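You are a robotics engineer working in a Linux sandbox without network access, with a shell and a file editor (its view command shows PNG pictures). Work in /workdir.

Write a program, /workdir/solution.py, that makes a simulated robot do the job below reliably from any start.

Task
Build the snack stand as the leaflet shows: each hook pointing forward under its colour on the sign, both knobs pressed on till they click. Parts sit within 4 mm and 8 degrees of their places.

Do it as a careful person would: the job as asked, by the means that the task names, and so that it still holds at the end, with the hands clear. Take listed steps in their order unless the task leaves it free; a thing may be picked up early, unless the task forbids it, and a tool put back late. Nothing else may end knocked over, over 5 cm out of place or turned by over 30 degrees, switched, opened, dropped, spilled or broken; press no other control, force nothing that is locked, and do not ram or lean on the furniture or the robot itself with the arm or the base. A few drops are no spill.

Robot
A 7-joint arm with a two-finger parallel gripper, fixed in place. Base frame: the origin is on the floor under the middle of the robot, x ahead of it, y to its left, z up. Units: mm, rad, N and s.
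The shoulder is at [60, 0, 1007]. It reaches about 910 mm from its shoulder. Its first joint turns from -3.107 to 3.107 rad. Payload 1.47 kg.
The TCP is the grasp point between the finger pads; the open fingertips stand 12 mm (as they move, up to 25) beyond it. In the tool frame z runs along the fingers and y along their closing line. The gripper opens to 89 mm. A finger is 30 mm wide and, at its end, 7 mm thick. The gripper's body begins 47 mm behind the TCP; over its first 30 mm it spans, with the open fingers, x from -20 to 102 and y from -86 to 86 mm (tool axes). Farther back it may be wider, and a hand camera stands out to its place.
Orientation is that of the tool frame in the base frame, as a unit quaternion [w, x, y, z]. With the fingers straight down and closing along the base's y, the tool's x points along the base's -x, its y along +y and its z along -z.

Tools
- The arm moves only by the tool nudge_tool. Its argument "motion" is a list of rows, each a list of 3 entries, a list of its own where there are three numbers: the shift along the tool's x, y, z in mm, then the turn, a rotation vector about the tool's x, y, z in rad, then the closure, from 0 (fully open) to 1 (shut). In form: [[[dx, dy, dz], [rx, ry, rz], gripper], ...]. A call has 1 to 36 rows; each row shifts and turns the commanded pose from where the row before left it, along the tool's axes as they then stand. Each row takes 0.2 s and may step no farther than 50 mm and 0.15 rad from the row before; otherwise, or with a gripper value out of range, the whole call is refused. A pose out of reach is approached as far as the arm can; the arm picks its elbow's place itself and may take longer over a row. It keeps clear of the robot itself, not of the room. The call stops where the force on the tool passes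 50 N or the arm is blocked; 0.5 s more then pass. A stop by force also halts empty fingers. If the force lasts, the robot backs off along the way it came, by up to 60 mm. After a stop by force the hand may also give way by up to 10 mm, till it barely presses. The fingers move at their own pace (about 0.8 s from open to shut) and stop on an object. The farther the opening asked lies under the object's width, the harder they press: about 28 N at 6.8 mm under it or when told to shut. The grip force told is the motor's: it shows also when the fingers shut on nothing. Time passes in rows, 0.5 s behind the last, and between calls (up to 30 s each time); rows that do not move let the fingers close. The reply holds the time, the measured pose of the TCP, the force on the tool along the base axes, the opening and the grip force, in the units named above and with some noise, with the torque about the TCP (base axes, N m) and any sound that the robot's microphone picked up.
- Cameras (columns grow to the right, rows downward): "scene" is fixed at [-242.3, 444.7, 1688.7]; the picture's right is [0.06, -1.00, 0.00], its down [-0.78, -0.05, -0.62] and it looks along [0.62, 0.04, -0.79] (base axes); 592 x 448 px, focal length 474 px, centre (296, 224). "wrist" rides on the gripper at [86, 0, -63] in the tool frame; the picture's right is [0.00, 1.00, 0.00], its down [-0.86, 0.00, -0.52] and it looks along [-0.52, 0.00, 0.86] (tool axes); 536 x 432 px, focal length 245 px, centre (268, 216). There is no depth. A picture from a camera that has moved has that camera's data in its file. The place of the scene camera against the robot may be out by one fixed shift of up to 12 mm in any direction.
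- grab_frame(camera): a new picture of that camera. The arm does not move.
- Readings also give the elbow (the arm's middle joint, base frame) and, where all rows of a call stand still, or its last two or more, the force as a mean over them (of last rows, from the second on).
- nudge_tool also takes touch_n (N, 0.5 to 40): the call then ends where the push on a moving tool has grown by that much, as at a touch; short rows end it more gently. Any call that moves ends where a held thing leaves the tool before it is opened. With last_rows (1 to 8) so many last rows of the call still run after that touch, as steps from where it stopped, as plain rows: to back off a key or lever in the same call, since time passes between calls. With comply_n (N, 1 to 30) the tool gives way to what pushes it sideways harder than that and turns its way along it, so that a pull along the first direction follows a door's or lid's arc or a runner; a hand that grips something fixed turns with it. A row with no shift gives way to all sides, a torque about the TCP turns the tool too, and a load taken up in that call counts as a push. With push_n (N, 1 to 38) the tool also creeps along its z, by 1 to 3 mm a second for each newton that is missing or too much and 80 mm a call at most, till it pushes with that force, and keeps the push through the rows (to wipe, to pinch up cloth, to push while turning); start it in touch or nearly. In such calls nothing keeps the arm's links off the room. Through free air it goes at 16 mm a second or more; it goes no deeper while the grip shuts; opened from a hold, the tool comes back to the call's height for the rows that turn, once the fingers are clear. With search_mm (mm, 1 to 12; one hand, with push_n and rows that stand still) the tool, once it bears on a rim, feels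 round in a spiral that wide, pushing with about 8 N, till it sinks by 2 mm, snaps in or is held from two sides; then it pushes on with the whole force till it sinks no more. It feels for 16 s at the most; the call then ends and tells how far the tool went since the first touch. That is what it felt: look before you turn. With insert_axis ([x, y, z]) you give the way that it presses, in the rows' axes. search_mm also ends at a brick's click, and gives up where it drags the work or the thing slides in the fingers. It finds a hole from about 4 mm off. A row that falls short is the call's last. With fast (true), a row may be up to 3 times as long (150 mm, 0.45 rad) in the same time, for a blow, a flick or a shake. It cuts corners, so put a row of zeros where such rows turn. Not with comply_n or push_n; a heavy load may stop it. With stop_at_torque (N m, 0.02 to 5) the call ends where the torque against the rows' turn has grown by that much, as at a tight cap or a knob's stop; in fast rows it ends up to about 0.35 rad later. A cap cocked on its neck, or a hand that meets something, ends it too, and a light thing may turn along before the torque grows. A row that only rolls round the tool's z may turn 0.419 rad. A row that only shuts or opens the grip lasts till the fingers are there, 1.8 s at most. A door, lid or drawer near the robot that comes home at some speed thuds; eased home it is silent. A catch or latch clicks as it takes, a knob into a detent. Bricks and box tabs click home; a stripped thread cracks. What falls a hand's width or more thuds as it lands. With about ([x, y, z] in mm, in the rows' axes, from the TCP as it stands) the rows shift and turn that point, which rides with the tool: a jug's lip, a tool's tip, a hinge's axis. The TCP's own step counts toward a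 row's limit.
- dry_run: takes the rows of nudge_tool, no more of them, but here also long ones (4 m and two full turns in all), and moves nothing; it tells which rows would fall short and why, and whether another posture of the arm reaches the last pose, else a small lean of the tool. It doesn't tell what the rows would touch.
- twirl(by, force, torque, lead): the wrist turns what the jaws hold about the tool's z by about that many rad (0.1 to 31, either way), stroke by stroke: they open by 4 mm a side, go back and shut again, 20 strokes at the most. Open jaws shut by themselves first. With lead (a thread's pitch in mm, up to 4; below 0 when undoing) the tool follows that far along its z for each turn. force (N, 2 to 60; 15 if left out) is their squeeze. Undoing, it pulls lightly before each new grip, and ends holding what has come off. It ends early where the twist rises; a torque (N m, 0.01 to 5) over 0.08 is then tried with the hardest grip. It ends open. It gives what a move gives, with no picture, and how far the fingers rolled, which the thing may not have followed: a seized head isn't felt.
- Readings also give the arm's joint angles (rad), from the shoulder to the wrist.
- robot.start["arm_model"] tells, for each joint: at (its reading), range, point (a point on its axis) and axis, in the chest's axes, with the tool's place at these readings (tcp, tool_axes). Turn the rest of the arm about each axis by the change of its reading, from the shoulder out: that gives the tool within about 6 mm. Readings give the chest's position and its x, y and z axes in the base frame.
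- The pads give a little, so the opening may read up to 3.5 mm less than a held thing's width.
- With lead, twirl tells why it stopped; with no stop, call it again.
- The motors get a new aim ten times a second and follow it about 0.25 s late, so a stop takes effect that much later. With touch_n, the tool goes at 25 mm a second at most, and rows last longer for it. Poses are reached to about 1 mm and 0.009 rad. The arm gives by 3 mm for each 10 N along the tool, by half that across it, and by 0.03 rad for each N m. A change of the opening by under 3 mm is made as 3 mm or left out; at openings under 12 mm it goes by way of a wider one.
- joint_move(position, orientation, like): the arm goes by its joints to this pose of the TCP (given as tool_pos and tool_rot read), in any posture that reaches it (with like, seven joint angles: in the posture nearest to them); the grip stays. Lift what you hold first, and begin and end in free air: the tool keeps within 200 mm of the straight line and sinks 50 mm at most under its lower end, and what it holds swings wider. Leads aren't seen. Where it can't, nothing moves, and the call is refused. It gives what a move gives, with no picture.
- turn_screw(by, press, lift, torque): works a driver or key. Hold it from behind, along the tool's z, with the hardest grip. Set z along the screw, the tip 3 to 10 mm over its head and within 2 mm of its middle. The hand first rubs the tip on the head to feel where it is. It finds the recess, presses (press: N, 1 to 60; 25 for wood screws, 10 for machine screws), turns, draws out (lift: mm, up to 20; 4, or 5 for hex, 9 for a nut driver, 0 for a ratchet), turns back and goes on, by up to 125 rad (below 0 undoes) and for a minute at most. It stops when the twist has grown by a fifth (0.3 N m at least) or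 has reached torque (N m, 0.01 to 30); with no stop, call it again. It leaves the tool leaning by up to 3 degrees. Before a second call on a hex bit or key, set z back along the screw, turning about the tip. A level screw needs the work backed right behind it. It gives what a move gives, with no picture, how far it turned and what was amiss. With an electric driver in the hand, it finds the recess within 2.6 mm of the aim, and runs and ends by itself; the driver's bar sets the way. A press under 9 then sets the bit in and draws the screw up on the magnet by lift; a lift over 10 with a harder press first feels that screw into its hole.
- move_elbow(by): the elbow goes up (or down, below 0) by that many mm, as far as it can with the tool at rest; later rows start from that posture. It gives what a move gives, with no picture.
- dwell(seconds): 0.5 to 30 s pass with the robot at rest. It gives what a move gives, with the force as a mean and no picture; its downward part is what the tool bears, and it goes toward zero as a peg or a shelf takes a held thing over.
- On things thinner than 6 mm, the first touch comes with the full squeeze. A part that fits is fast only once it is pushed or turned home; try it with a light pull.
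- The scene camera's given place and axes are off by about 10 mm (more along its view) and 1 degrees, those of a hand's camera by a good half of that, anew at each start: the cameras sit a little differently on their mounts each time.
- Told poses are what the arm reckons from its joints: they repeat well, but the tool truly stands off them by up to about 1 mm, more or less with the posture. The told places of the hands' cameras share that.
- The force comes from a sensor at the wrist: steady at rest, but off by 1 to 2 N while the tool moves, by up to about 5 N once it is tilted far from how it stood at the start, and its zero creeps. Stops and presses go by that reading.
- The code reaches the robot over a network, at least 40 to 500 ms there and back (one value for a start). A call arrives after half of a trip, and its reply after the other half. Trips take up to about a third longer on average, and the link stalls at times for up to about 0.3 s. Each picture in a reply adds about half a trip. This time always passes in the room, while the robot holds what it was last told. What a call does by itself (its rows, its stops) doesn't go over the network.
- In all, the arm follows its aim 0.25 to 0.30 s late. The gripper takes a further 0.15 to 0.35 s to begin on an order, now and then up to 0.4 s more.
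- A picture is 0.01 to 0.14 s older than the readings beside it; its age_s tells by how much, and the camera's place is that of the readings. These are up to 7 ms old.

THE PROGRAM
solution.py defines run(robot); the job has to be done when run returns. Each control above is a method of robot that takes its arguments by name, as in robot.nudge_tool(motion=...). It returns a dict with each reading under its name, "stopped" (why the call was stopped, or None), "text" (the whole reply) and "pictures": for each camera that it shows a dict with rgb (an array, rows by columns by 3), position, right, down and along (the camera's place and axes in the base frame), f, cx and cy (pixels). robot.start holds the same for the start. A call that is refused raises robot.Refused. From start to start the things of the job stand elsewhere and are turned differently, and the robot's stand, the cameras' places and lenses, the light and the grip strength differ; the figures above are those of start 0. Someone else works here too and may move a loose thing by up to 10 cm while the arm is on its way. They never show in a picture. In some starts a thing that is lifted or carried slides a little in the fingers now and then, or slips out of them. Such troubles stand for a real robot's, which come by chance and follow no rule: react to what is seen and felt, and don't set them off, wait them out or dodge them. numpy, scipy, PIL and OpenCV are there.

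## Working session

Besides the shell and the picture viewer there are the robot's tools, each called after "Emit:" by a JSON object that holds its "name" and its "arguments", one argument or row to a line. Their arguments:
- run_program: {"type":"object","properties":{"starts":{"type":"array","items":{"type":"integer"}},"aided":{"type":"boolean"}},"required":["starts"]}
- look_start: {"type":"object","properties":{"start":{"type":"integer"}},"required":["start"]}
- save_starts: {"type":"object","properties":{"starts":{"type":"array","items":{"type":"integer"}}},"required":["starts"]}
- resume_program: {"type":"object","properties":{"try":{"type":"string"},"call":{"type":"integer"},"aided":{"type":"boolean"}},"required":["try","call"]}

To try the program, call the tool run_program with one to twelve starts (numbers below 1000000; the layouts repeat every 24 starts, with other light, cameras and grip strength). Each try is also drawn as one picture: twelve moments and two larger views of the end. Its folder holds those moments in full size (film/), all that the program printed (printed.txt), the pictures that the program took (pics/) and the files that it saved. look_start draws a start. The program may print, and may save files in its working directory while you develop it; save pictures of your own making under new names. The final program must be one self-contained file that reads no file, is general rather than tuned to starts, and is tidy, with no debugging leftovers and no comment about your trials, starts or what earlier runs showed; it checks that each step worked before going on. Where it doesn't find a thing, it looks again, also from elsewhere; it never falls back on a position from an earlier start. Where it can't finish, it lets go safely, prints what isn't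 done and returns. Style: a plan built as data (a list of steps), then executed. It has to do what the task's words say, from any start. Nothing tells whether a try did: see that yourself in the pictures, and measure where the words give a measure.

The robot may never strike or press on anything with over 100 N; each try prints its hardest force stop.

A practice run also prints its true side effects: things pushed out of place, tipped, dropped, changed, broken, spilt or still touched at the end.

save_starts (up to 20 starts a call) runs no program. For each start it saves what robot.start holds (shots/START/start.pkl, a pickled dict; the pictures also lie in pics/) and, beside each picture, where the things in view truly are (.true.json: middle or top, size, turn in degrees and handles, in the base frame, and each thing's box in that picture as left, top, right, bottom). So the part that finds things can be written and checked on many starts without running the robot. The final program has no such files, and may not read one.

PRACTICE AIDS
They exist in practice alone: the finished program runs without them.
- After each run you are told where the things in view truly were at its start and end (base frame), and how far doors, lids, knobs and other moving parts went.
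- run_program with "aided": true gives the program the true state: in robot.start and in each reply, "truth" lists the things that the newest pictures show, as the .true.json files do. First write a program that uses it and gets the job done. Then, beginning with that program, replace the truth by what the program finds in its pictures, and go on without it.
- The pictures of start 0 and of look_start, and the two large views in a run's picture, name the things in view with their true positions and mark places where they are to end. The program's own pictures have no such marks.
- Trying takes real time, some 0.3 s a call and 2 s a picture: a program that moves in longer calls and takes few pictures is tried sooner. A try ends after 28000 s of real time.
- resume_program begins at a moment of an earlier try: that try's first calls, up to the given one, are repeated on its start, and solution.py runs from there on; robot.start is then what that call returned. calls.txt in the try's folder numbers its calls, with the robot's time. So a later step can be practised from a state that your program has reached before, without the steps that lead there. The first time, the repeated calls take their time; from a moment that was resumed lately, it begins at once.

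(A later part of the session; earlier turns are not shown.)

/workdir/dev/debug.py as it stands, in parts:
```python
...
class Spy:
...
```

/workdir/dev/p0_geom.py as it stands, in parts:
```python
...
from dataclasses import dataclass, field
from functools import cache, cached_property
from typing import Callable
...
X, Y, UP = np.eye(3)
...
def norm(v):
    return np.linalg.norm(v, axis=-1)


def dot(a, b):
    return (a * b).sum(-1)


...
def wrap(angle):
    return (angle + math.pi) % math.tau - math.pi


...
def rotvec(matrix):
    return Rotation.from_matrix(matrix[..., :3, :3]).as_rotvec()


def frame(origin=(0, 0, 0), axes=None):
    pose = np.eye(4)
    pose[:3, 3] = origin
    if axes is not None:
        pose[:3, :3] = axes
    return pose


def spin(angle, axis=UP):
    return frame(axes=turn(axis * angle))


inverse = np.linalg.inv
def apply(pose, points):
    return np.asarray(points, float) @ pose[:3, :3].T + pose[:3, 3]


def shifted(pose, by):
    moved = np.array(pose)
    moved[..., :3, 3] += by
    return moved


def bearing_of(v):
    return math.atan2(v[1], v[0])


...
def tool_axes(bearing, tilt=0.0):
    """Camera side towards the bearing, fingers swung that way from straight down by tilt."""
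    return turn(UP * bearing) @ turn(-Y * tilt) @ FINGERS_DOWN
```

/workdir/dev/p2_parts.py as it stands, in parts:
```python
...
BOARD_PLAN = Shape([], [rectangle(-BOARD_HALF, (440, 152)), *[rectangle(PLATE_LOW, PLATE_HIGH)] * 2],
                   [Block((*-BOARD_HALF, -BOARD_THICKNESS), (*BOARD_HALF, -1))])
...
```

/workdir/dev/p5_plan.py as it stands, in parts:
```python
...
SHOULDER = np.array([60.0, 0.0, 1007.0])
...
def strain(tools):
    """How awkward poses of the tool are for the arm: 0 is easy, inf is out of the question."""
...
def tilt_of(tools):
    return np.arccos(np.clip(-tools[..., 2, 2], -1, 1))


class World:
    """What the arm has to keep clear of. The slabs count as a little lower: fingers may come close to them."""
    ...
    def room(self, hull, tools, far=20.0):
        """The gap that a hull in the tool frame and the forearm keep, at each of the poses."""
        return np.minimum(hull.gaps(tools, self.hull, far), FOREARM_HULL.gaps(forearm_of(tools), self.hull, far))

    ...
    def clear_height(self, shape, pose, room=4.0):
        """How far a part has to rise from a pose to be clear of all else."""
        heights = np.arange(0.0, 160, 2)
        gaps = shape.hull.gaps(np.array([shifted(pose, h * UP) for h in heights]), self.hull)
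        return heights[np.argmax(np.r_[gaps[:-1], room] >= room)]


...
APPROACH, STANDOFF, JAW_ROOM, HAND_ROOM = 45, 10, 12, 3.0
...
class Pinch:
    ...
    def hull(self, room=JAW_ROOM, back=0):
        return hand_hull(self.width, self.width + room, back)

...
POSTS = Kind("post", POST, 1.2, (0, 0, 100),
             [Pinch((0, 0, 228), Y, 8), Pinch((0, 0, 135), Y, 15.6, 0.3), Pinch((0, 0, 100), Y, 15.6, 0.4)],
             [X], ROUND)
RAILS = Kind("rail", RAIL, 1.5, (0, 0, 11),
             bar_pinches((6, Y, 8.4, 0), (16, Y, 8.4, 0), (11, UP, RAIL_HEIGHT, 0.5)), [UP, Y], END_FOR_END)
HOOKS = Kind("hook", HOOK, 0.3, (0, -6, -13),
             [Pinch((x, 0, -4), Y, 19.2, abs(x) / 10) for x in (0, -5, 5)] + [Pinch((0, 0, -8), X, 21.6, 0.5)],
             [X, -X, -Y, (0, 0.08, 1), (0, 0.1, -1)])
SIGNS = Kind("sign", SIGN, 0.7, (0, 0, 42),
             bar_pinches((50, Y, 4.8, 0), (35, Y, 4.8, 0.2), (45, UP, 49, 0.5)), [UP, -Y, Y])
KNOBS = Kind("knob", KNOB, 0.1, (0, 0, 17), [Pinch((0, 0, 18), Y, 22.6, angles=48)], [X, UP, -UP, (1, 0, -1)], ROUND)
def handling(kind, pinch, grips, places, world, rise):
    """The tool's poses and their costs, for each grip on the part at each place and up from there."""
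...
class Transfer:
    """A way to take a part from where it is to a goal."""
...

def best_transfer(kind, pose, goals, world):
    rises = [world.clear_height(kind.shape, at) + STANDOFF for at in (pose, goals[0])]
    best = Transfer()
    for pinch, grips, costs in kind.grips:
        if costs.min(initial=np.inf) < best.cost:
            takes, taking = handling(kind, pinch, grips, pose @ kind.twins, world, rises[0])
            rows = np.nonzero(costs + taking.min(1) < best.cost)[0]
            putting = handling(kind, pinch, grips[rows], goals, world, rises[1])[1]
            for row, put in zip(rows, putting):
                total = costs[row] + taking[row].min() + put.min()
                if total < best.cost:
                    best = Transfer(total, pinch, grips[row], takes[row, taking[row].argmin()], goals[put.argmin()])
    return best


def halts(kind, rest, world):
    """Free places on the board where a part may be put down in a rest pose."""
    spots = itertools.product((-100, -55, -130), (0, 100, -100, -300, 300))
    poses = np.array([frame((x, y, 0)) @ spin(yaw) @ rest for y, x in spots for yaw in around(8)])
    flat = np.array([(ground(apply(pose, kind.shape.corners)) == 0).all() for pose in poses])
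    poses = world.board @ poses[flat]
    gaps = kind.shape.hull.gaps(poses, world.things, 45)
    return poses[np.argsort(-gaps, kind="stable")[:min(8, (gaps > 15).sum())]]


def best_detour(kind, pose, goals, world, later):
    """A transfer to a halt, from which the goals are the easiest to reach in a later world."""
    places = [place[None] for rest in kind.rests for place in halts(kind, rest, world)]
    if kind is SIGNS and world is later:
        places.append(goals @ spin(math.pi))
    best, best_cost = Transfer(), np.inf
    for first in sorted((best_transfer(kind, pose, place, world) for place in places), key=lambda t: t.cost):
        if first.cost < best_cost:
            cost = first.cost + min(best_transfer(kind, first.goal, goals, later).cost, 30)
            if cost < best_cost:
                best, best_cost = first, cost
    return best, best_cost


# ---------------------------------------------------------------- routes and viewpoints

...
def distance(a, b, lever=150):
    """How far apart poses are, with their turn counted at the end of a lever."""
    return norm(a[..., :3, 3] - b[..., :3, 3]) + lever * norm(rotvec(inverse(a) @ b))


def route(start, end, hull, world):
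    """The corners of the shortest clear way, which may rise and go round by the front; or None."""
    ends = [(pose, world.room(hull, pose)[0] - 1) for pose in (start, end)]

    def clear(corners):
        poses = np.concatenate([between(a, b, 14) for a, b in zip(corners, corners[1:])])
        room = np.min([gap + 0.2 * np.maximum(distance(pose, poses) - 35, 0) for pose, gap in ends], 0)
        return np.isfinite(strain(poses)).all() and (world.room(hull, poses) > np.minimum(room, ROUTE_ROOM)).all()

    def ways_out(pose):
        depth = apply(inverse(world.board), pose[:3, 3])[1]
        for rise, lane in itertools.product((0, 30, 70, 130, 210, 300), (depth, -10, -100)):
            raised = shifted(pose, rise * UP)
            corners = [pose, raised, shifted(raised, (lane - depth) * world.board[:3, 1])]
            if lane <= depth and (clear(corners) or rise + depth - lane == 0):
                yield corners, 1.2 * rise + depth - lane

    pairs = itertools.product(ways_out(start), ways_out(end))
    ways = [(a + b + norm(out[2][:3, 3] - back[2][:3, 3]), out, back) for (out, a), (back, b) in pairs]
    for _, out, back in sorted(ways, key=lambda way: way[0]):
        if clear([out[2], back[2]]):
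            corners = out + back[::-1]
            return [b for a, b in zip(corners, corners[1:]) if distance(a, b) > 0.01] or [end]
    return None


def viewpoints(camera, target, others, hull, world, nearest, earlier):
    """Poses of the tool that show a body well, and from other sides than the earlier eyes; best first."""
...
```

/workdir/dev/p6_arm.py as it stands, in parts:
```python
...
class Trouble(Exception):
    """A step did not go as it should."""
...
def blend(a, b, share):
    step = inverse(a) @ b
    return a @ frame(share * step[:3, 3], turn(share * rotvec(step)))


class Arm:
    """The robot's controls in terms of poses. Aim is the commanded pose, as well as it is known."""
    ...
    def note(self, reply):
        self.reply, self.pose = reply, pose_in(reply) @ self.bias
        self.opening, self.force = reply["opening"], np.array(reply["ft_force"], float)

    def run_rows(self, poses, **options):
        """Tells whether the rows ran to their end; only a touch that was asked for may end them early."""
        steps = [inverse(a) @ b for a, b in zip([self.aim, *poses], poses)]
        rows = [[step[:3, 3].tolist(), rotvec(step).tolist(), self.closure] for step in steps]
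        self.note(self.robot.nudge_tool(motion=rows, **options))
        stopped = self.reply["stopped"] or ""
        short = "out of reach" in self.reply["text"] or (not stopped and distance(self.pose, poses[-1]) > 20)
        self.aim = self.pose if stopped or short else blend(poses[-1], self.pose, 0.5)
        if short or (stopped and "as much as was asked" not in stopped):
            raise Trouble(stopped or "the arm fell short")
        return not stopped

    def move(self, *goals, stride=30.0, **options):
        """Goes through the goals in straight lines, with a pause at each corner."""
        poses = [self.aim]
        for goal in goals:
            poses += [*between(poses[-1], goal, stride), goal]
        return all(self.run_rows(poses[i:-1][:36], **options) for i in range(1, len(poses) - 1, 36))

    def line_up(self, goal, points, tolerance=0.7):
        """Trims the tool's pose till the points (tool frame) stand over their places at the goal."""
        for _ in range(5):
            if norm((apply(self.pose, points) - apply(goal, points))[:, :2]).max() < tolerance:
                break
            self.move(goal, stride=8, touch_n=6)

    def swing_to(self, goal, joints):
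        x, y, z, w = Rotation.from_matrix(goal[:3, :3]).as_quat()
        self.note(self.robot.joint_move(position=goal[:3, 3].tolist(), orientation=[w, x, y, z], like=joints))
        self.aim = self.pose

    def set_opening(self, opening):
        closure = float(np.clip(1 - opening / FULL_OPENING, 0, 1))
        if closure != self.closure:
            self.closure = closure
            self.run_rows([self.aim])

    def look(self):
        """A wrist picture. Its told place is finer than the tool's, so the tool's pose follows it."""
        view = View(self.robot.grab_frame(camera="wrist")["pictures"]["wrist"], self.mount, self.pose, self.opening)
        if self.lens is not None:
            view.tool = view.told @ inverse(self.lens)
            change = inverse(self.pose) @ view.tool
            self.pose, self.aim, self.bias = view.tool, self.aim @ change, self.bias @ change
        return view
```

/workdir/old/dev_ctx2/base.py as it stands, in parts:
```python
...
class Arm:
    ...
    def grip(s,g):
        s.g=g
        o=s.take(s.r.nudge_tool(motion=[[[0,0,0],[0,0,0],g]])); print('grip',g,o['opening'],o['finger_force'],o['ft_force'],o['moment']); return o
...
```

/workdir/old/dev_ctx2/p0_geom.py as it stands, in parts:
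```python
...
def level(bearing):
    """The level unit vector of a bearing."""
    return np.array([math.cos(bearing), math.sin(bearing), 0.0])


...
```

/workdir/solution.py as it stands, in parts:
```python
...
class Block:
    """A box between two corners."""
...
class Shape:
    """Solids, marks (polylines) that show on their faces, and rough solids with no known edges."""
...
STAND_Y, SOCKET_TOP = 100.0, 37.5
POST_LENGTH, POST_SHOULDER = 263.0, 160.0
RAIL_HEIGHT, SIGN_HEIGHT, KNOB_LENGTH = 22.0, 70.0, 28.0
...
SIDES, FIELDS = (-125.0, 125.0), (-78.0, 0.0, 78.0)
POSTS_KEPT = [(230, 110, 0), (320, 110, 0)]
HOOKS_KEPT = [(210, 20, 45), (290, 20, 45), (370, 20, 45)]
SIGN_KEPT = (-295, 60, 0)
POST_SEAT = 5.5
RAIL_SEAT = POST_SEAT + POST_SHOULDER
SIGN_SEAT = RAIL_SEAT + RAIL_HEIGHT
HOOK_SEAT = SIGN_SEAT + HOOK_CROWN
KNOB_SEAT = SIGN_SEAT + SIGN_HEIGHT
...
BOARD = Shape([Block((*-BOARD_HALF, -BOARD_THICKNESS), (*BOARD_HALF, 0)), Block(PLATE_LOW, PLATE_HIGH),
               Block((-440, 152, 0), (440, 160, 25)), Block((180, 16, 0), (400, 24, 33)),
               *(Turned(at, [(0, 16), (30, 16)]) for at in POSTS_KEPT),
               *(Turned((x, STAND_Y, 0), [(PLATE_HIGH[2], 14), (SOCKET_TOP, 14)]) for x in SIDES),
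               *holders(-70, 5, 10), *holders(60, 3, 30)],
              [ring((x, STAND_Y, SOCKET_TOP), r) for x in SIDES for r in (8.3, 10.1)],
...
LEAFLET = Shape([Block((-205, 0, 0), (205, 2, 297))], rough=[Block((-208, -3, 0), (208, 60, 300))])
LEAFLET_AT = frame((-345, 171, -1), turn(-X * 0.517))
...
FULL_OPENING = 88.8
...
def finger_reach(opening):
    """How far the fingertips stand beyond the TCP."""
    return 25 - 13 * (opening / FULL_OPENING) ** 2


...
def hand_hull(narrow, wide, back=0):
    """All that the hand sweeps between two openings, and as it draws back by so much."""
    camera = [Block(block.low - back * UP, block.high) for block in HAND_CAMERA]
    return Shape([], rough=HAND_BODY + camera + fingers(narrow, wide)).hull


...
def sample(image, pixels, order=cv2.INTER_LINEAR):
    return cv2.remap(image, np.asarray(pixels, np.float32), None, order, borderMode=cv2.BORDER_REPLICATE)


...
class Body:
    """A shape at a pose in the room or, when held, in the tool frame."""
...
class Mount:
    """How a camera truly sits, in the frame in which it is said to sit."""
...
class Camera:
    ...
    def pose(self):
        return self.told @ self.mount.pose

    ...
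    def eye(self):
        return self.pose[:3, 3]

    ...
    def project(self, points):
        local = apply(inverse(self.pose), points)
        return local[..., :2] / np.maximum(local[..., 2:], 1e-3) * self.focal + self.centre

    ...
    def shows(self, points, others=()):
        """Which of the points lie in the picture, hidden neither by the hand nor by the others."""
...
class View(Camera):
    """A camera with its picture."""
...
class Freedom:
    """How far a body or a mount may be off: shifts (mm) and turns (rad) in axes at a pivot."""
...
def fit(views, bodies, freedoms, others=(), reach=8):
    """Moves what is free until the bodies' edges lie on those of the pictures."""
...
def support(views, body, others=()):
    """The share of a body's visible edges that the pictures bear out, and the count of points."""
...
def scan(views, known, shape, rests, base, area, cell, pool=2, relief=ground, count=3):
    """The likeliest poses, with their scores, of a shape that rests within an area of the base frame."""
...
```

```bash
cd /workdir/dev && python3 - <<'EOF'
s=open('p5_plan.py').read()
a=s.index('def best_detour'); b=s.index('# ---------------------------------------------------------------- routes')
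s=s[:a]+'''def best_detour(kind, pose, goals, world, later, extra=()):
    """A transfer to the halt from which the goals are easiest to reach in a later world; its cost is of both."""
    places = [*(place for rest in kind.rests for place in halts(kind, rest, world)), *extra]
    best = Transfer()
    for first in sorted((best_transfer(kind, pose, place[None], world) for place in places), key=cost_of):
        if first.cost < best.cost:
            first.cost += 1 + min(best_transfer(kind, first.goal, goals, later).cost, 30)
            best = min(best, first, key=cost_of)
    return best


'''+s[b:]
s=s.replace('''def best_transfer(''','''def cost_of(transfer):
    return transfer.cost


def best_transfer(''',1)
s=s.replace("frame((x, y, 0)) @ spin(yaw) @ rest","frame((x, y, 3)) @ spin(yaw) @ rest")
a=s.index("    pairs = itertools.product(ways_out"); b=s.index("    return None")
s=s[:a]+'''    ways = []
    for (out, there), (back, again) in itertools.product(ways_out(start), ways_out(end)):
        a, b = out[2], back[2]
        length = there + again + norm(a[:3, 3] - b[:3, 3])
        ways.append((length, out, [a, b], back))
        if distance(frame(axes=a[:3, :3]), frame(axes=b[:3, :3])) > 30:
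            ways += [(length + 60, out, [a, frame(p[:3, 3], q[:3, :3]), b], back) for p, q in ((a, b), (b, a))]
    for _, out, across, back in sorted(ways, key=lambda way: way[0]):
        if clear(across):
            corners = out + across + back[::-1]
            return [b for a, b in zip(corners, corners[1:]) if distance(a, b) > 0.01] or [end]
'''+s[b:]
open('p5_plan.py','w').write(s)
s=open('p6_arm.py').read()
s=s.replace('''        stopped = self.reply["stopped"] or ""
''','''        stopped = self.reply["stopped"] or ""
''')
open('p6_arm.py','w').write(s)
EOF
cat > p7_job.py <<'EOF'


# ---------------------------------------------------------------- the job

SEEN, CHANCE = 0.4, 0.25
TABLE_AREA = np.array([(-560, -230), (560, 230)])
SWEEP = [(-290, -40), (0, -60), (290, -40), (-170, 120), (170, 120)]
HOPS = [(0, 0), (0, 1.3), (0, -1.3), (1.5, 0), (-1.5, 0), (0, 2.6), (0, -2.6)]
PATCH = Shape([Block((-130, -90, 0), (130, 90, 1))])


class Part(Body):
    """A part of the kit. Its pose is None while it is lost; views are those it was last seen in."""

    def __init__(self, kind, kept=None):
        super().__init__(kind.shape, None)
        self.kind, self.kept, self.views, self.last_seen = kind, kept, [], None


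@dataclass(eq=False)
class Seat:
    """A part's place in the stand. It goes on over the given points of other seats."""
    name: str
    part: Part
    spot: tuple
    over: list = field(default_factory=list)
    give: float = 0.0
    hue: float = None
    filled: bool = False


def hue_of(views, points, others):
    """The hue, as an angle, that the points show in the views; None where none shows them."""
    colours = np.vstack([sample(view.soft, view.project(points)[None])[0][view.shows(points, others)]
                         for view in views])
    if len(colours) < len(points) / 2:
        return None
    red, green, blue = (colours / (colours.sum(1, keepdims=True) + 20)).mean(0)
    return math.atan2(math.sqrt(3) * (green - blue), 2 * red - green - blue)


def patch_of(xs, ys, zs):
    return np.array(list(itertools.product(xs, ys, zs)), float)


class Job:
    """What is known of the room, and the work done in it."""

    def __init__(self, robot, seats):
        self.robot, self.arm, self.seats = robot, Arm(robot), seats
        self.board = self.leaflet = self.camera = self.grasp = None
        self.overview = []

    # ------------------------------------------------------------ getting about

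    @property
    def parts(self):
        return [seat.part for seat in self.seats]

    @property
    def held(self):
        return next((part for part in self.parts if part.held), None)

    def place(self, seat):
        return self.board.pose @ frame(seat.spot)

    def others(self, part=None):
        """The board, the leaflet and all other parts whose poses are known."""
        return [self.board, self.leaflet, *(p for p in self.parts if p.pose is not None and p is not part)]

    def world(self, part=None):
        return World(self.board.pose, [body for body in self.others(part)[1:] if not body.held])

    def hand(self):
        opening = round(self.arm.opening)
        return hand_hull(opening, opening) + self.held.hull if self.held else hand_hull(opening, opening)

    def reach(self, goal):
        """Goes to a pose by a clear route, if there is one."""
        corners = route(self.arm.pose, goal, self.hand(), self.world())
        return corners is not None and self.arm.move(*corners)

    def go(self, goal):
        if not self.reach(goal):
            raise Trouble("no clear way for the arm")

    def home(self):
        return self.board.pose @ frame((0, -60, 360), tool_axes(math.pi / 2, 0.45))

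    def go_home(self):
        """Goes high over the board, and takes the posture with the elbow up."""
        self.go(self.home())
        if self.arm.reply["elbow"][2] < SHOULDER[2] + 250:
            self.arm.swing_to(self.home())

    # ------------------------------------------------------------ looking

    def look(self):
        self.camera = self.arm.look()
        return self.camera

    def look_at(self, body, earlier=(), others=None):
        """A picture of a body from close by, and from another side than the earlier ones."""
        others = self.others(body) if others is None else others
        nearest = 140 + 0.8 * body.shape.radius
        eyes = [view.eye for view in earlier]
        for tool in viewpoints(self.camera, body, others, self.hand(), self.world(), nearest, eyes)[:8]:
            if self.reach(tool):
                return self.look()
        raise Trouble("no way to a viewpoint")

    def look_down(self, spot, earlier):
        return self.look_at(Body(PATCH, self.board.pose @ frame((*spot, 6))), earlier, self.others()[1:])

    def find_board(self, views, heights, area):
        guesses = [guess for z in heights for guess in
                   scan(views, [], BOARD_PLAN, [frame()], frame(z * UP), area, 4, 3, lambda points: 0)]
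        boards = [Body(BOARD, pose) for _, pose in sorted(guesses, key=lambda guess: -guess[0])[:8]]
        for board in boards:
            fit(views, [board], [Freedom(board, (15, 15, 20), (0.015, 0.015, 0.03))], reach=10)
        self.board = max(boards, key=lambda board: support(views, board)[0])
        self.board.pose = frame(self.board.pose[:3, 3]) @ spin(bearing_of(self.board.pose[:3, 0]))
        self.lay_out()

    def lay_out(self):
        """Takes the leaflet and the parts that have holders to be where the board has them."""
        self.leaflet = Body(LEAFLET, self.board.pose @ LEAFLET_AT)
        for part in self.parts:
            part.pose = part.kept and self.board.pose @ frame(part.kept)

    def calibrate(self, views, reach):
        """Fits the board's pose and the wrist camera's mount together."""
        freedoms = [Freedom(self.arm.mount, [6] * 3, [0.008] * 3), Freedom(self.board, [6] * 3, (0, 0, 0.01))]
        fit(views, [self.board], freedoms, self.others(), reach)
        self.lay_out()

    def survey(self):
        """Finds the board, first in the scene picture and then from all sides with the wrist camera."""
        scene = View(self.robot.grab_frame(camera="scene")["pictures"]["scene"], Mount(), self.arm.pose, FULL_OPENING)
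        self.find_board([scene], range(660, 861, 30), [(-300, -800), (850, 800)])
        self.arm.move(shifted(self.arm.pose, max(0, self.home()[2, 3] - self.arm.pose[2, 3]) * UP))
        self.arm.swing_to(self.home()) or self.arm.move(self.home())
        views, (*middle, height) = [self.look()], self.board.pose[:3, 3]
        self.find_board(views, height + np.arange(-40, 41, 20), np.add(middle, [[-90], [90]]))
        for spot in SWEEP + SWEEP[:3]:
            views.append(self.look_down(spot, views[1:]))
            self.calibrate(views, 16)
        self.calibrate(views, 5)
        if support(views, self.board, self.others())[0] < SEEN:
            raise Trouble("the board is not found")
        lenses = [inverse(view.tool) @ view.told for view in views]
        self.arm.lens = reduce(lambda mean, k: blend(mean, lenses[k], 1 / (k + 1)), range(len(lenses)), lenses[0])
        for span in (16, 5):
            fit(views, [self.leaflet], [Freedom(self.leaflet, (span, 2, 2), (0.01, 0, 0.01))], self.others(), span)
        self.overview = views[1:]

    def refit(self, part, views, slack=2.5):
        """Fits a part that stands in the room; gives the share and the count of its edges that show."""
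        size = np.ptp(part.shape.corners, axis=0)
        turns = np.minimum(0.12, 2 * slack / np.sqrt(dot(size, size) - size ** 2))
        fit(views, [part], [Freedom(part, [slack] * 3, turns, part.shape.middle)], self.others(part))
        return support(views, part, self.others(part))

    def guesses(self, part, views, area):
        return [pose for _, pose in scan(views, self.others(part), part.shape, part.kind.rests, self.board.pose,
                                         area, 1.5)]

    def identify(self, part):
        """Looks at where a part is thought to be; tells whether it is there or lies close by."""
        views = []
        for _ in range(2):
            views.append(self.look_at(part, views))
        middle = apply(inverse(self.board.pose), part.middle)[:2]
        poses = [part.pose]
        if not part.views or self.refit(part, views)[0] < SEEN:
            poses += self.guesses(part, views, middle + [[-110], [110]])[:5]
            poses += [turned_about(pose, part.shape.middle, math.pi) for pose in poses]
        tries = []
        for part.pose in poses:
            share, count = self.refit(part, views)
            tries.append(((share - CHANCE) * count, share, part.pose))
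        _, share, part.pose = max(tries, key=lambda t: t[0])
        part.views = views if share > SEEN else []
        return share > SEEN

    def locate(self, part):
        """Makes sure of a part's pose; where it is not as thought, searches the table."""
        self.arm.set_opening(FULL_OPENING)
        if part.pose is not None:
            part.last_seen = part.middle
            if self.identify(part):
                return
        for _ in range(3):
            part.pose, views, self.overview = None, self.overview, []
            if not views:
                for spot in SWEEP:
                    views.append(self.look_down(spot, views))
            for part.pose in self.guesses(part, views, TABLE_AREA)[:3]:
                if self.identify(part):
                    self.overview = views
                    return
        part.pose = None
        raise Trouble(f"a {part.kind.name} is not found")

    def take_stock(self):
        """Finds the loose parts, and reads the colours of the sign's fields."""
        for part in self.parts:
            if part.kept:
                part.views = self.overview
        for part in self.parts:
            if part.pose is None:
                self.locate(part)
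        self.overview = []
        sign = next(part for part in self.parts if part.kind is SIGNS)
        self.locate(sign)
        for seat in self.seats:
            if seat.part.kind is HOOKS:
                points = apply(sign.pose, patch_of(seat.spot[0] + np.linspace(-30, 30, 9), [-3], (27, 44, 61)))
                views = list(sign.views)
                while (hue := hue_of(views, points, [sign])) is None and len(views) < 6:
                    views.append(self.look_at(sign, views))
                if hue is None:
                    raise Trouble("the sign's colours do not show")
                seat.hue = hue

    def seated(self, seat):
        """Whether a part, as last seen, sits in its seat."""
        part = seat.part
        if part.pose is None or part.held:
            return False
        off = inverse(self.place(seat)) @ part.pose @ part.kind.twins
        off[:, 2, 3] -= np.clip(off[:, 2, 3], 0, seat.give)
        return bool(((norm(off[:, :3, 3]) < 3.2) & (norm(rotvec(off)) < 0.14)).any())

    def check(self):
        """Looks the stand over; a part that is out of its seat has to be fitted again."""
        for seat in self.seats:
            if seat.filled:
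                self.locate(seat.part)
                seat.filled = self.seated(seat)

    # ------------------------------------------------------------ handling

    def widest(self, pinch, tool, part):
        """An opening that leaves the fingers room, both to the part and to all else."""
        world, rooms = self.world(part), (JAW_ROOM + 16, JAW_ROOM + 8, JAW_ROOM)
        least = min(world.room(pinch.hull(back=APPROACH), tool)[0] - 0.5, 8)
        return pinch.width + next(r for r in rooms if world.room(pinch.hull(r, APPROACH), tool)[0] > least)

    def pick(self, part, transfer):
        """Takes a part, after a last look from right over it."""
        back = frame(-APPROACH * UP)
        opening = self.widest(transfer.pinch, transfer.take, part)
        self.arm.set_opening(opening)
        self.go(transfer.take @ back)
        view, before = self.look(), part.pose
        self.refit(part, [*part.views, view])
        if support([view], part, self.others(part))[0] < SEEN - 0.1:
            raise Trouble(f"the {part.kind.name} is not where it was")
        point = transfer.take @ inverse(transfer.grip) @ frame(transfer.pinch.point)
        take = shifted(transfer.take, ((part.pose @ inverse(before) @ point)[:3, 3] - point[:3, 3]) * [1, 1, 0.5])
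        self.arm.move(take @ back)
        if not self.arm.move(take, stride=4, touch_n=4) and distance(self.arm.pose, take) > 3:
            self.arm.move(take @ back)
            raise Trouble(f"the fingers met something on the way to the {part.kind.name}")
        self.arm.set_opening(0)
        if not -3.6 < self.arm.opening - transfer.pinch.width < 2:
            self.arm.set_opening(opening)
            self.arm.move(take @ back)
            raise Trouble(f"the fingers did not close on the {part.kind.name}")
        rise = self.world(part).clear_height(part.shape, part.pose) + STANDOFF
        part.pose, part.held, part.views, self.grasp = inverse(transfer.grip), True, [], transfer
        if not self.arm.move(shifted(self.arm.aim, rise * UP), stride=5, touch_n=12):
            raise Trouble(f"the {part.kind.name} does not lift")

    def refit_held(self, part):
        """Looks how the part sits in the fingers; gives the picture, and how far the part was off."""
        view, tries = self.look(), []
        pivot = apply(inverse(part.pose), self.grasp.grip[:3, :3].T @ (self.grasp.pinch.point - self.grasp.grip[:3, 3]))
        stiff = min(0.04, 1 / part.shape.radius)
        for slack, handicap in ((1.5, 0), (7, 0.04)):
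            trial = Body(part.shape, part.pose, True)
            freedom = Freedom(trial, (slack, 0.7, slack), (stiff, slack / 50, stiff), pivot, np.eye(3))
            fit([view], [trial], [freedom], self.others(part), round(4 * slack))
            share, count = support([view], trial, self.others(part))
            tries.append(((share - CHANCE - handicap) * count, trial.pose))
        before, part.pose = part.pose, max(tries, key=lambda t: t[0])[1]
        return view, distance(before, part.pose, part.shape.radius)

    def misplacement(self, over, view):
        """How the points that a part goes on over stand off their places: a shift and a turn on the level."""
        if not over:
            return frame()
        wanted, found = [], []
        for seat, point in over:
            trial = Body(seat.part.shape, seat.part.pose)
            fit([view], [trial], [Freedom(trial, (1, 1, 0.3), (0, 0, 0.004))], self.others(seat.part), 5)
            wanted.append(apply(self.place(seat), point))
            found.append(apply(trial.pose, point))
        yaw = wrap(bearing_of(found[-1] - found[0]) - bearing_of(wanted[-1] - wanted[0]))
        return frame(np.mean(found, 0) * [1, 1, 0]) @ spin(yaw) @ frame(np.mean(wanted, 0) * [-1, -1, 0])

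    def lower(self, part, goal, rise):
        """Lowers a part, slowly where it enters and where it lands, till it bears; gives the height left."""
        def height():
            return (self.arm.pose @ part.pose)[2, 3] - goal[2, 3]

        for end, stride in ((rise - 16, 1.6), (8, 5), (-5, 1.6)):
            way = height() - max(end, -5)
            if way > 0 and not self.arm.move(shifted(self.arm.aim, -way * UP), stride=stride, touch_n=4):
                break
        return height()

    def put(self, part, goal, over=(), give=0.0):
        """Carries the held part over a goal, lines it up by sight, lowers it and lets go."""
        rise = self.world().clear_height(part.shape, goal)
        above = shifted(goal, (rise + STANDOFF) * UP)
        if self.reach(shifted(above, -50 * self.board.pose[:3, 1] * bool(rise > 10)) @ inverse(part.pose)):
            self.refit_held(part)
        for hop in HOPS:
            for _ in range(3):
                self.go(above @ inverse(part.pose))
                view, off = self.refit_held(part)
                if off < 3:
                    break
            target = shifted(self.misplacement(over, view) @ goal, self.board.pose[:3, :2] @ hop)
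            tool = shifted(target, rise * UP) @ inverse(part.pose)
            self.arm.move(tool, stride=4, touch_n=4)
            entries = [apply(self.place(seat), point) for seat, point in over] or [target[:3, 3]]
            self.arm.line_up(tool, apply(part.pose @ inverse(target), np.array(entries) * [1, 1, 0] + target[2, 3] * UP))
            if self.lower(part, goal, rise) < give + 4:
                return self.let_go(part, goal)
            self.arm.move(shifted(self.arm.aim, (above[2, 3] - (self.arm.pose @ part.pose)[2, 3]) * UP), stride=8)
        raise Trouble(f"the {part.kind.name} does not go in")

    def let_go(self, part, pose):
        self.arm.set_opening(self.widest(self.grasp.pinch, self.arm.pose, part))
        part.pose, part.held, part.views = pose, False, [self.camera]
        self.arm.move(self.arm.aim @ frame(-APPROACH * UP), stride=12)

    def set_aside(self, part, goals, later):
        """Puts a part down where the goals will be easy to reach from."""
        self.locate(part)
        detour = best_detour(part.kind, part.pose, goals, self.world(part), later)
        if detour.goal is None:
            raise Trouble(f"no grip on the {part.kind.name}")
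        self.pick(part, detour)
        self.put(part, detour.goal)

    def make_room(self):
        """Brings forward any knob that could not be taken once the stand is up."""
        for seat in self.seats:
            part, goals = seat.part, self.place(seat) @ seat.part.kind.twins
            if part.kind is KNOBS:
                stand = [Body(s.part.shape, self.place(s)) for s in self.seats if s.part.kind is not KNOBS]
                later = World(self.board.pose, [self.leaflet, *stand])
                if best_transfer(KNOBS, part.pose, goals, later).goal is None:
                    self.set_aside(part, goals, later)

    def free(self, part, goals):
        """Sets aside a loose part that bars the way to this one."""
        for seat in sorted(self.seats, key=lambda s: norm(s.part.middle - part.middle) if s.part.pose is not None else 1e9):
            other = seat.part
            if not seat.filled and other is not part and other.pose is not None:
                world = World(self.board.pose, [body for body in self.others(part)[1:] if body is not other])
                if best_detour(part.kind, part.pose, goals, world, world).goal is not None:
                    return self.set_aside(other, self.place(seat) @ other.kind.twins, self.world(other))
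        raise Trouble(f"no grip on the {part.kind.name}")

    def matches(self, seat):
        """Whether a hook has its seat's colour; else it changes seats with the hook there."""
        part = seat.part
        if part.kind is not HOOKS:
            return True
        spots = patch_of((-11.2, 11.2), (-5, 0, 5), (-4, -8)), patch_of((-6, 0, 6), (-5, 0, 5), [0.4]), patch_of((-6, 0, 6), (-10, 10), (-6, -12))
        hue = hue_of(part.views, apply(part.pose, np.vstack(spots)), self.others())
        best = min((s for s in self.seats if s.hue is not None and not s.filled), key=lambda s: abs(wrap(s.hue - hue)))
        seat.part, best.part = best.part, part
        return best is seat

    def install(self, seat):
        """Brings a part to its seat, by way of another grip where one grip cannot do it."""
        for _ in range(8):
            part = seat.part
            self.locate(part)
            if not self.matches(seat):
                continue
            if self.seated(seat):
                seat.filled = True
                return
            world, goals = self.world(part), self.place(seat) @ part.kind.twins
            transfer = best_transfer(part.kind, part.pose, goals, world)
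            if transfer.cost > 7:
                reverse = self.place(seat) @ spin(math.pi)
                transfer = min(transfer, best_detour(part.kind, part.pose, goals, world, world, [reverse]), key=cost_of)
            if transfer.goal is None:
                self.free(part, goals)
                continue
            self.pick(part, transfer)
            if norm(transfer.goal[:2, 3] - goals[0, :2, 3]) < 1:
                self.put(part, transfer.goal, seat.over, seat.give)
                part.pose = self.place(seat) if transfer.cost <= 7 else part.pose
            else:
                self.put(part, transfer.goal)
        raise Trouble(f"the {seat.name} does not stay in its place")

    def press(self, seat):
        """Presses a knob straight down with the shut fingers, harder and harder, till it clicks."""
        head, world = apply(seat.part.pose, KNOB_LENGTH * UP), self.world(seat.part)
        heading = bearing_of(head - SHOULDER)
        tools = np.array([frame(head, tool_axes(heading + roll, tilt)) @ frame((13 * (tilt > 0), 0, -finger_reach(0)))
                          for tilt in (0, 0.25, 0.5) for roll in (0, -0.5, 0.5)])
        costs = strain(shifted(tools, 20 * UP)) + tilt_of(tools)
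        tool = tools[np.argmin(np.where(world.room(hand_hull(0, 0), tools) > 10, costs, np.inf))]
        self.arm.set_opening(0)
        self.go(shifted(tool, 20 * UP))
        self.arm.line_up(shifted(tool, 20 * UP), [np.zeros(3)])
        self.arm.move(shifted(tool, 5 * UP), stride=5, touch_n=4)
        clicked = False
        for force in (15, 28, 40):
            self.arm.move(shifted(self.arm.aim, -25 * UP), stride=0.8, touch_n=min(max(force - self.arm.force[2], 2), 40))
            if clicked := "click" in self.arm.reply["text"]:
                break
        self.arm.move(shifted(tool, 25 * UP), stride=8)
        if not clicked:
            raise Trouble(f"the {seat.name} did not click")

    def recover(self):
        """After trouble: notes a part that was lost, and puts down one that is still held."""
        part = self.held
        if part and self.arm.opening < self.grasp.pinch.width - 3.6:
            part.pose, part.held, part.views = None, False, []
        elif part:
            world = self.world()
            places = np.concatenate([halts(part.kind, rest, world) for rest in part.kind.rests])
            costs = handling(part.kind, self.grasp.pinch, inverse(part.pose)[None], places, world, 20)[1][0]
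            self.put(part, places[costs.argmin()])
        self.overview = []
        self.go_home()


# ---------------------------------------------------------------- the plan

@dataclass(eq=False)
class Step:
    what: str
    act: Callable
    seat: Seat = None


def make_seats():
    """The stand's seats in the leaflet's order."""
    tip, names = (0, 0, POST_LENGTH), ("left", "right")
    posts = [Seat(f"{name} post", Part(POSTS, kept), (x, STAND_Y, POST_SEAT))
             for name, kept, x in zip(names, POSTS_KEPT, SIDES)]
    tips = [(post, tip) for post in posts]
    rail = Seat("rail", Part(RAILS), (0, STAND_Y, RAIL_SEAT), tips)
    hooks = [Seat(f"{name} hook", Part(HOOKS, kept), (x, STAND_Y, HOOK_SEAT), [(rail, (x, 0, RAIL_HEIGHT))])
             for name, kept, x in zip(("left", "middle", "right"), HOOKS_KEPT, FIELDS)]
    sign = Seat("sign", Part(SIGNS, SIGN_KEPT), (0, STAND_Y, SIGN_SEAT), tips)
    knobs = [Seat(f"{name} knob", Part(KNOBS), (x, STAND_Y, KNOB_SEAT), [over], give=3)
             for name, x, over in zip(names, SIDES, tips)]
    return [*posts, rail, *hooks, sign, *knobs]


def make_plan(seats):
    plan = [Step("find the board", Job.survey), Step("find the parts", Job.take_stock),
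            Step("bring hidden knobs forward", Job.make_room)]
    for seat in seats:
        plan.append(Step(f"fit the {seat.name}", Job.install, seat))
        if seat.part.kind is KNOBS:
            plan.append(Step(f"press the {seat.name} on", Job.press, seat))
    return plan + [Step("check the stand", Job.check)]


def execute(job, plan, patience=10):
    """Does the first step that is not done, till none is left; gives the steps that stay undone."""
    done = []
    while (todo := [step for step in plan if step not in done]) and patience:
        step = todo[0]
        try:
            step.act(job, *[step.seat] * bool(step.seat))
            done.append(step)
            job.go_home()
        except Trouble as trouble:
            print(f"{step.what}: {trouble}")
            patience -= 1
            job.recover()
        done = [step for step in done if not step.seat or step.seat.filled]
    return todo


def run(robot):
    seats = make_seats()
    undone = execute(Job(robot, seats), make_plan(seats))
    print("not done: " + ", ".join(step.what for step in undone) if undone else "the stand is built")
EOF
python3 - <<'EOF'
s=open('/workdir/dev/p0_geom.py').read()
s=s.replace("import cache, cached_property","import cache, cached_property, reduce")
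s=s.replace('''def bearing_of''','''def turned_about(pose, point, angle):
    """A pose turned about the vertical through one of its points."""
    pivot = apply(pose, point)
    return frame(pivot) @ spin(angle) @ frame(-pivot) @ pose


def bearing_of''',1)
open('/workdir/dev/p0_geom.py','w').write(s)
s=open('/workdir/dev/p6_arm.py').read()
a=s.index("    def swing_to"); b=s.index("    def set_opening")
s=s[:a]+'''    def swing_to(self, goal):
        """Goes by the joints to a pose, with the elbow up; tells whether it could."""
        x, y, z, w = Rotation.from_matrix(goal[:3, :3]).as_quat()
        joints = [bearing_of(goal[:3, 3] - SHOULDER), -0.3, 0, 2, 0, 1.3, 0]
        try:
            self.note(self.robot.joint_move(position=goal[:3, 3].tolist(), orientation=[w, x, y, z], like=joints))
        except self.robot.Refused:
            return False
        self.aim = self.pose
        return not self.reply["stopped"]

'''+s[b:]
open('/workdir/dev/p6_arm.py','w').write(s)
EOF
cat > trace.py <<'EOF'


# ---- dev tracing
_run=run
def _rel(job,p):
    d=inverse(job.board.pose)@p; return f"{d[:3,3].round(1).tolist()} {(rotvec(d)*1000).round().astype(int).tolist()}"
_names={'post':'stand post','rail':'hook rail','hook':'packet hook','sign':'snack sign','knob':'end knob'}
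def _truth(job,part,pose):
    T=[t for t in (job.robot.truth or []) if t['name']==_names[part.kind.name]]
    if not T or pose is None: return ''
    m=apply(pose,part.shape.middle); t=min(T,key=lambda t:norm(m-t['centre']))
    return f"| est-true {(job.board.pose[:3,:3].T@(m-t['centre'])).round(1).tolist()} true {apply(inverse(job.board.pose),t['centre']).round().tolist()} yaw {t['yaw']} tilt {t['tilt']}"
def _wrap(cls,name,after,before=None):
    f=getattr(cls,name)
    def g(self,*a,**k):
        if before: before(self,*a,**k)
        r=f(self,*a,**k)
        if after: after(self,r,*a,**k)
        return r
    setattr(cls,name,g)
def _state(job,tag):
    _pk.dump(dict(board=job.board.pose,leaflet=job.leaflet.pose,mount=job.arm.mount.pose,lens=job.arm.lens,parts=[(p.kind.name,p.pose,p.held) for p in job.parts],views=[[v.n for v in p.views] for p in job.parts],overview=[v.n for v in job.overview],tag=tag),open(f's{job.robot.n:03d}_{tag}.pkl','wb'))
_wrap(Arm,'look',lambda a,v:setattr(v,'n',a.robot.n))
_wrap(Job,'find_board',lambda j,r,v,*a:print('BOARD',j.board.pose[:3,3],'yaw %.4f'%bearing_of(j.board.pose[:3,0]),'support %.2f'%support(v,j.board)[0]))
_wrap(Job,'calibrate',lambda j,r,v,*a:print('CAL',j.board.pose[:3,3],'yaw %.4f'%bearing_of(j.board.pose[:3,0]),'mount',j.arm.mount.pose[:3,3],rotvec(j.arm.mount.pose)*1000,'support %.2f'%support(v,j.board,j.others())[0]))
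_wrap(Job,'survey',lambda j,r:(print('LEAFLET',_rel(j,j.leaflet.pose),'lens',j.arm.lens[:3,3]),_state(j,'survey')))
_wrap(Job,'identify',lambda j,r,p:(print('IDENT',p.kind.name,r,_rel(j,p.pose),[round(support([v],p,j.others(p))[0],2) for v in p.views],_truth(j,p,p.pose)),_state(j,'ident')))
_wrap(Job,'refit',lambda j,r,p,v,*a:print('   refit',p.kind.name,'%.2f/%d'%r,_rel(j,p.pose)))
_wrap(Job,'refit_held',lambda j,r,p:(print('HELD',p.kind.name,'off %.1f'%r[1],'vs grip',(p.pose@j.grasp.grip)[:3,3],rotvec(p.pose@j.grasp.grip)*1000,'%.2f/%d'%support([r[0]],p,j.others(p)),_truth(j,p,r[0].tool@p.pose)),_state(j,'held')))
_wrap(Job,'misplacement',lambda j,r,over,v:over and print('MISPLACED',[(j.board.pose[:3,:3].T@(apply(r@j.place(s),q)-apply(j.place(s),q)))[:2].round(1).tolist() for s,q in over]))
_wrap(Job,'lower',lambda j,r,p,g,rise:print('LOWERED left %.1f of %.0f'%(r,rise),_rel(j,j.arm.pose@p.pose)))
_wrap(Job,'pick',None,lambda j,p,t:print('PICK',p.kind.name,'cost %.1f'%t.cost,t.pinch.point,'spot',apply(inverse(t.grip),t.pinch.point).round().tolist(),'tilt %.2f -> %.2f'%(tilt_of(t.take),tilt_of(t.goal@t.grip)),'goal',_rel(j,t.goal)))
_wrap(Job,'take_stock',lambda j,r:print('HUES',[s.hue and round(s.hue,2) for s in j.seats]))
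for _n in ('install','press'): _wrap(Job,_n,None,lambda j,s,_n=_n:print('=====',_n,s.name,'cpu %.0f'%_time.process_time()))
def run(robot):
    _run(Spy(robot))
EOF
cat > build.sh <<'EOF'
#!/bin/bash
# build.sh [extra files]: dev build with tracing;  build.sh final: the plain program
cd /workdir/dev
if [ "$1" = final ]; then cat p[0-9]_*.py > ../solution.py; else cat p[0-9]_*.py debug.py trace.py "$@" > ../solution.py; fi
python3 -c "exec(open('../solution.py').read())"
EOF
chmod +x build.sh
cat > only_survey.py <<'EOF'
_plan=make_plan
def make_plan(seats): return _plan(seats)[:2]
EOF
./build.sh only_survey.py
```

```text
(no output)
```

Emit:
{"name": "run_program", "arguments": {
  "starts": [0,2],
  "aided": true
}}

```text
start 0: the program ran to its end; ended at 106 s after 39 calls; force stops 0; side effects: none; picture: runs/009_start0/film.png
truly, at the start (base frame, mm): stand post middle [633.0, 350.0, 880.0], turned -45.0 degrees; stand post middle [696.0, 287.0, 880.0], turned -45.0 degrees; packet hook middle [636.0, 155.0, 778.0], turned -45.0 degrees; packet hook middle [523.0, 268.0, 778.0], turned -45.0 degrees; packet hook middle [579.0, 212.0, 778.0], turned -45.0 degrees; hook rail middle [127.0, 655.0, 760.0], turned 147.0 degrees; snack sign middle [226.0, 686.0, 784.0], turned -45.0 degrees; end knob middle [414.0, 334.0, 760.0], turned 53.0 degrees; end knob middle [453.0, 292.0, 760.0], turned 58.0 degrees
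truly, at the end (base frame, mm): stand post middle [633.0, 350.0, 880.0], turned -45.0 degrees; stand post middle [696.0, 287.0, 880.0], turned -45.0 degrees; packet hook middle [636.0, 155.0, 778.0], turned -45.0 degrees; packet hook middle [523.0, 268.0, 778.0], turned -45.0 degrees; packet hook middle [579.0, 212.0, 778.0], turned -45.0 degrees; hook rail middle [127.0, 655.0, 760.0], turned 147.0 degrees; snack sign middle [226.0, 686.0, 784.0], turned -45.0 degrees; end knob middle [414.0, 334.0, 760.0], turned -28.0 degrees; end knob middle [417.0, 256.0, 761.0], turned -59.0 degrees; grey work board middle [392.0, 435.0, 761.0], turned -45.0 degrees; stand foot middle [433.0, 476.0, 768.0], turned -45.0 degrees
.0] [-53, -191, -832]
   refit knob 0.20/147 [86.3, -59.6, 24.4] [-2229, -2134, 223]
IDENT knob True [84.1, -42.5, 10.8] [1296, -1137, 1324] [np.float64(0.37), np.float64(0.51)] | est-true [-0.0, -1.2, -0.1] true [86.0, -55.0, 11.0] yaw -28.0 tilt 90
  #30 nudge26  t=82.6 p=[408.7, 307.4, 841.2] F=[0.0, -0.4, -0.3] M=[0.05, 0.03, 0.0] o=88.7/0.0 q=[-0.2, 0.3, 1.0, 2.2, -0.3, 0.8, 1.3] ez=1280
  #31 picture wrist
  #32 nudge25  t=88.8 p=[456.0, 292.2, 821.8] F=[0.2, 0.3, 0.0] M=[-0.05, 0.04, -0.01] o=88.7/0.1 q=[-0.5, 0.7, 1.2, 2.1, -0.9, 1.0, -0.9] ez=1213
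  #33 picture wrist
   refit knob 0.01/145 [141.4, -44.9, 10.3] [1356, -1112, 1360]
   refit knob 0.20/152 [135.0, -115.1, 23.2] [-2230, -1135, -1307]
   refit knob 0.48/148 [146.8, -96.2, 11.6] [1024, -1333, 1046]
   refit knob 0.18/130 [143.1, -110.0, 24.0] [-470, -2988, -199]
   refit knob 0.16/147 [138.3, -104.7, 3.5] [-117, -153, 2834]
   refit knob 0.16/41 [241.5, -161.1, 13.2] [2542, -671, 1141]
   refit knob 0.02/131 [148.4, -71.7, 9.9] [-1045, -1332, -1027]
   refit knob 0.27/134 [147.4, -100.1, 23.3] [1212, -2039, 704]
   refit knob 0.24/127 [138.4, -121.9, 11.4] [-1418, -1121, -1362]
   refit knob 0.19/130 [143.1, -109.6, 24.2] [-2993, 410, 155]
   refit knob 0.14/146 [137.7, -104.5, 3.0] [128, -38, -269]
   refit knob 0.13/37 [257.2, -171.8, 14.6] [-655, -2313, -320]
IDENT knob True [146.8, -96.2, 11.6] [1024, -1333, 1046] [np.float64(0.49), np.float64(0.44)] | est-true [0.1, -1.6, -0.7] true [143.0, -108.0, 12.0] yaw -59.0 tilt 90
  #34 nudge14  t=94.2 p=[214.0, 609.3, 946.0] F=[0.0, -0.1, -0.9] M=[0.03, -0.01, 0.0] o=88.7/0.1 q=[0.4, 0.6, 1.1, 1.7, -0.7, 0.9, 0.4] ez=1233
  #35 picture wrist
  #36 nudge6  t=96.9 p=[192.8, 535.1, 871.8] F=[-0.1, -1.6, -2.3] M=[0.37, -0.08, 0.01] o=88.7/0.1 q=[0.2, 0.4, 1.0, 2.2, -2.6, 0.3, 2.3] ez=1264
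  #37 picture wrist
   refit sign 0.62/620 [-294.7, 58.9, -0.8] [-18, -2, 0]
   refit sign 0.62/620 [-294.7, 58.9, -0.8] [-18, -2, 0]
IDENT sign True [-294.7, 58.9, -0.8] [-18, -2, 0] [np.float64(0.63), np.float64(0.59)] | est-true [1.0, -1.3, -1.0] true [-296.0, 61.0, 35.0] yaw -45.0 tilt 0
HUES [None, None, None, 0.85, 0.04, -2.45, None, None, None]
  #38 nudge11  t=101.1 p=[351.9, 392.1, 1108.1] F=[0.4, -0.5, -0.9] M=[0.09, 0.01, 0.03] o=88.7/0.0 q=[-0.9, 0.7, 2.2, 2.1, -0.8, 1.2, 0.7] ez=1254
  #39 joint0  t=105.8 p=[349.7, 391.0, 1108.7] F=[0.3, -0.8, -0.9] M=[0.14, 0.0, 0.04] o=88.7/0.1 q=[1.1, -0.3, -0.2, 2.1, -0.2, 0.9, 0.3] ez=1302
the stand is built

start 2: the program ran to its end; ended at 120 s after 47 calls; force stops 0; side effects: none; picture: runs/009_start2/film.png
truly, at the start (base frame, mm): stand post middle [545.0, -300.0, 880.0], turned -90.0 degrees; stand post middle [545.0, -390.0, 880.0], turned -90.0 degrees; packet hook middle [409.0, -440.0, 778.0], turned -90.0 degrees; packet hook middle [409.0, -280.0, 778.0], turned -90.0 degrees; packet hook middle [409.0, -360.0, 778.0], turned -90.0 degrees; hook rail middle [312.0, 268.0, 760.0], turned 94.0 degrees; snack sign middle [495.0, 225.0, 784.0], turned -90.0 degrees; end knob middle [311.0, 2.0, 760.0], turned 5.0 degrees; end knob middle [276.0, -258.0, 760.0], turned 148.0 degrees; grey work board middle [435.0, -70.0, 761.0], turned -90.0 degrees; stand foot middle [492.0, -70.0, 768.0], turned -90.0 degrees
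truly, at the end (base frame, mm): stand post middle [545.0, -300.0, 880.0], turned -90.0 degrees; stand post middle [545.0, -390.0, 880.0], turned -90.0 degrees; packet hook middle [409.0, -440.0, 778.0], turned -90.0 degrees; packet hook middle [409.0, -280.0, 778.0], turned -90.0 degrees; packet hook middle [409.0, -360.0, 778.0], turned -90.0 degrees; hook rail middle [312.0, 268.0, 760.0], turned 94.0 degrees; snack sign middle [495.0, 225.0, 784.0], turned -90.0 degrees; end knob middle [311.0, 2.0, 760.0], turned 5.0 degrees; end knob middle [276.0, -258.0, 760.0], turned 148.0 degrees; grey work board middle [435.0, -70.0, 761.0], turned -90.0 degrees; stand foot middle [492.0, -70.0, 768.0], turned -90.0 degrees
truly, parts that move: left curtain slides from 0 (shut) to 806 (open) mm: 644.6 at the start, 644.6 to 644.6 on the way, 644.6 at the end
1 q=[-0.4, -0.7, 0.5, 3.0, 0.4, 0.8, 1.2] ez=1267
  #35 picture wrist
   refit knob 0.60/124 [-73.8, -110.4, 11.3] [1296, -1169, 1272]
   refit knob 0.60/125 [-73.8, -110.4, 11.3] [1296, -1171, 1272]
   refit knob 0.25/154 [-75.8, -116.8, 23.4] [2119, -1547, 798]
   refit knob 0.17/134 [-70.0, -133.9, 4.1] [1199, -1142, 1299]
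   refit knob 0.24/124 [-65.9, -127.2, -2.3] [101, -178, -1298]
   refit knob 0.19/143 [-73.2, -128.7, 25.0] [2687, -1524, -125]
   refit knob 0.24/122 [-73.4, -138.3, 12.0] [-1166, -1276, -1130]
   refit knob 0.24/121 [-73.4, -138.3, 12.1] [-1167, -1277, -1129]
   refit knob 0.19/153 [-70.4, -133.3, 17.4] [-1445, -1871, -706]
   refit knob 0.13/138 [-70.0, -161.5, 12.5] [-1236, -1322, -1099]
   refit knob 0.24/125 [-65.8, -127.2, -2.3] [-199, -108, 1892]
   refit knob 0.19/135 [-75.5, -128.5, 30.6] [1543, 2537, 239]
IDENT knob True [-73.8, -110.4, 11.3] [1296, -1171, 1272] [np.float64(0.59), np.float64(0.57)] | est-true [-0.5, -0.6, -0.4] true [-72.0, -124.0, 11.0] yaw 5.0 tilt 90
  #36 nudge30  t=102.7 p=[504.1, 268.9, 940.4] F=[0.3, -0.2, -0.2] M=[0.01, 0.03, 0.0] o=88.8/0.0 q=[0.0, 0.2, 0.6, 1.9, -0.1, 1.1, -0.8] ez=1283
  #37 picture wrist
  #38 nudge26  t=109.0 p=[515.2, 183.2, 940.6] F=[0.1, -0.1, -0.2] M=[0.01, 0.01, -0.01] o=88.8/0.1 q=[0.1, 0.1, 0.3, 2.0, -0.0, 1.0, 1.4] ez=1294
  #39 picture wrist
   refit sign 0.71/441 [-295.0, 59.7, -0.6] [-1, -2, 2]
   refit sign 0.71/441 [-295.0, 59.7, -0.6] [-1, -2, 2]
IDENT sign True [-295.0, 59.7, -0.6] [-1, -2, 2] [np.float64(0.7), np.float64(0.71)] | est-true [-0.0, -0.4, -1.0] true [-295.0, 60.0, 35.0] yaw -90.0 tilt 0
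  #40 nudge16  t=113.5 p=[420.2, 179.1, 951.8] F=[0.2, 0.0, -0.3] M=[-0.01, 0.01, 0.01] o=88.8/0.0 q=[0.2, -0.4, 0.2, 2.6, 0.2, 0.7, -0.1] ez=1295
  #41 picture wrist
  #42 nudge1  t=114.7 p=[419.7, 178.0, 952.5] F=[0.4, 0.1, -0.2] M=[-0.03, 0.04, 0.01] o=88.8/0.0 q=[0.2, -0.4, 0.2, 2.6, 0.2, 0.7, -0.1] ez=1295
  #43 picture wrist
  #44 nudge1  t=116.0 p=[419.8, 178.1, 952.5] F=[0.3, 0.2, -0.5] M=[-0.04, 0.01, 0.01] o=88.8/0.1 q=[0.2, -0.4, 0.2, 2.6, 0.2, 0.7, -0.1] ez=1295
  #45 picture wrist
HUES [None, None, None, 0.74, 0.31, 0.35, None, None, None]
  #46 nudge10  t=119.1 p=[375.1, -71.2, 1107.4] F=[0.1, 0.0, -0.2] M=[-0.02, -0.02, 0.01] o=88.8/0.0 q=[-0.1, -0.9, -0.1, 2.5, -0.0, 1.1, -0.2] ez=1230
  #47 joint0  t=120.2 p=[374.4, -69.9, 1109.1] F=[0.1, 0.2, -0.3] M=[-0.05, -0.03, 0.0] o=88.8/0.0 q=[-0.3, -0.9, 0.0, 2.5, 0.2, 1.1, -0.4] ez=1232
the stand is built
```

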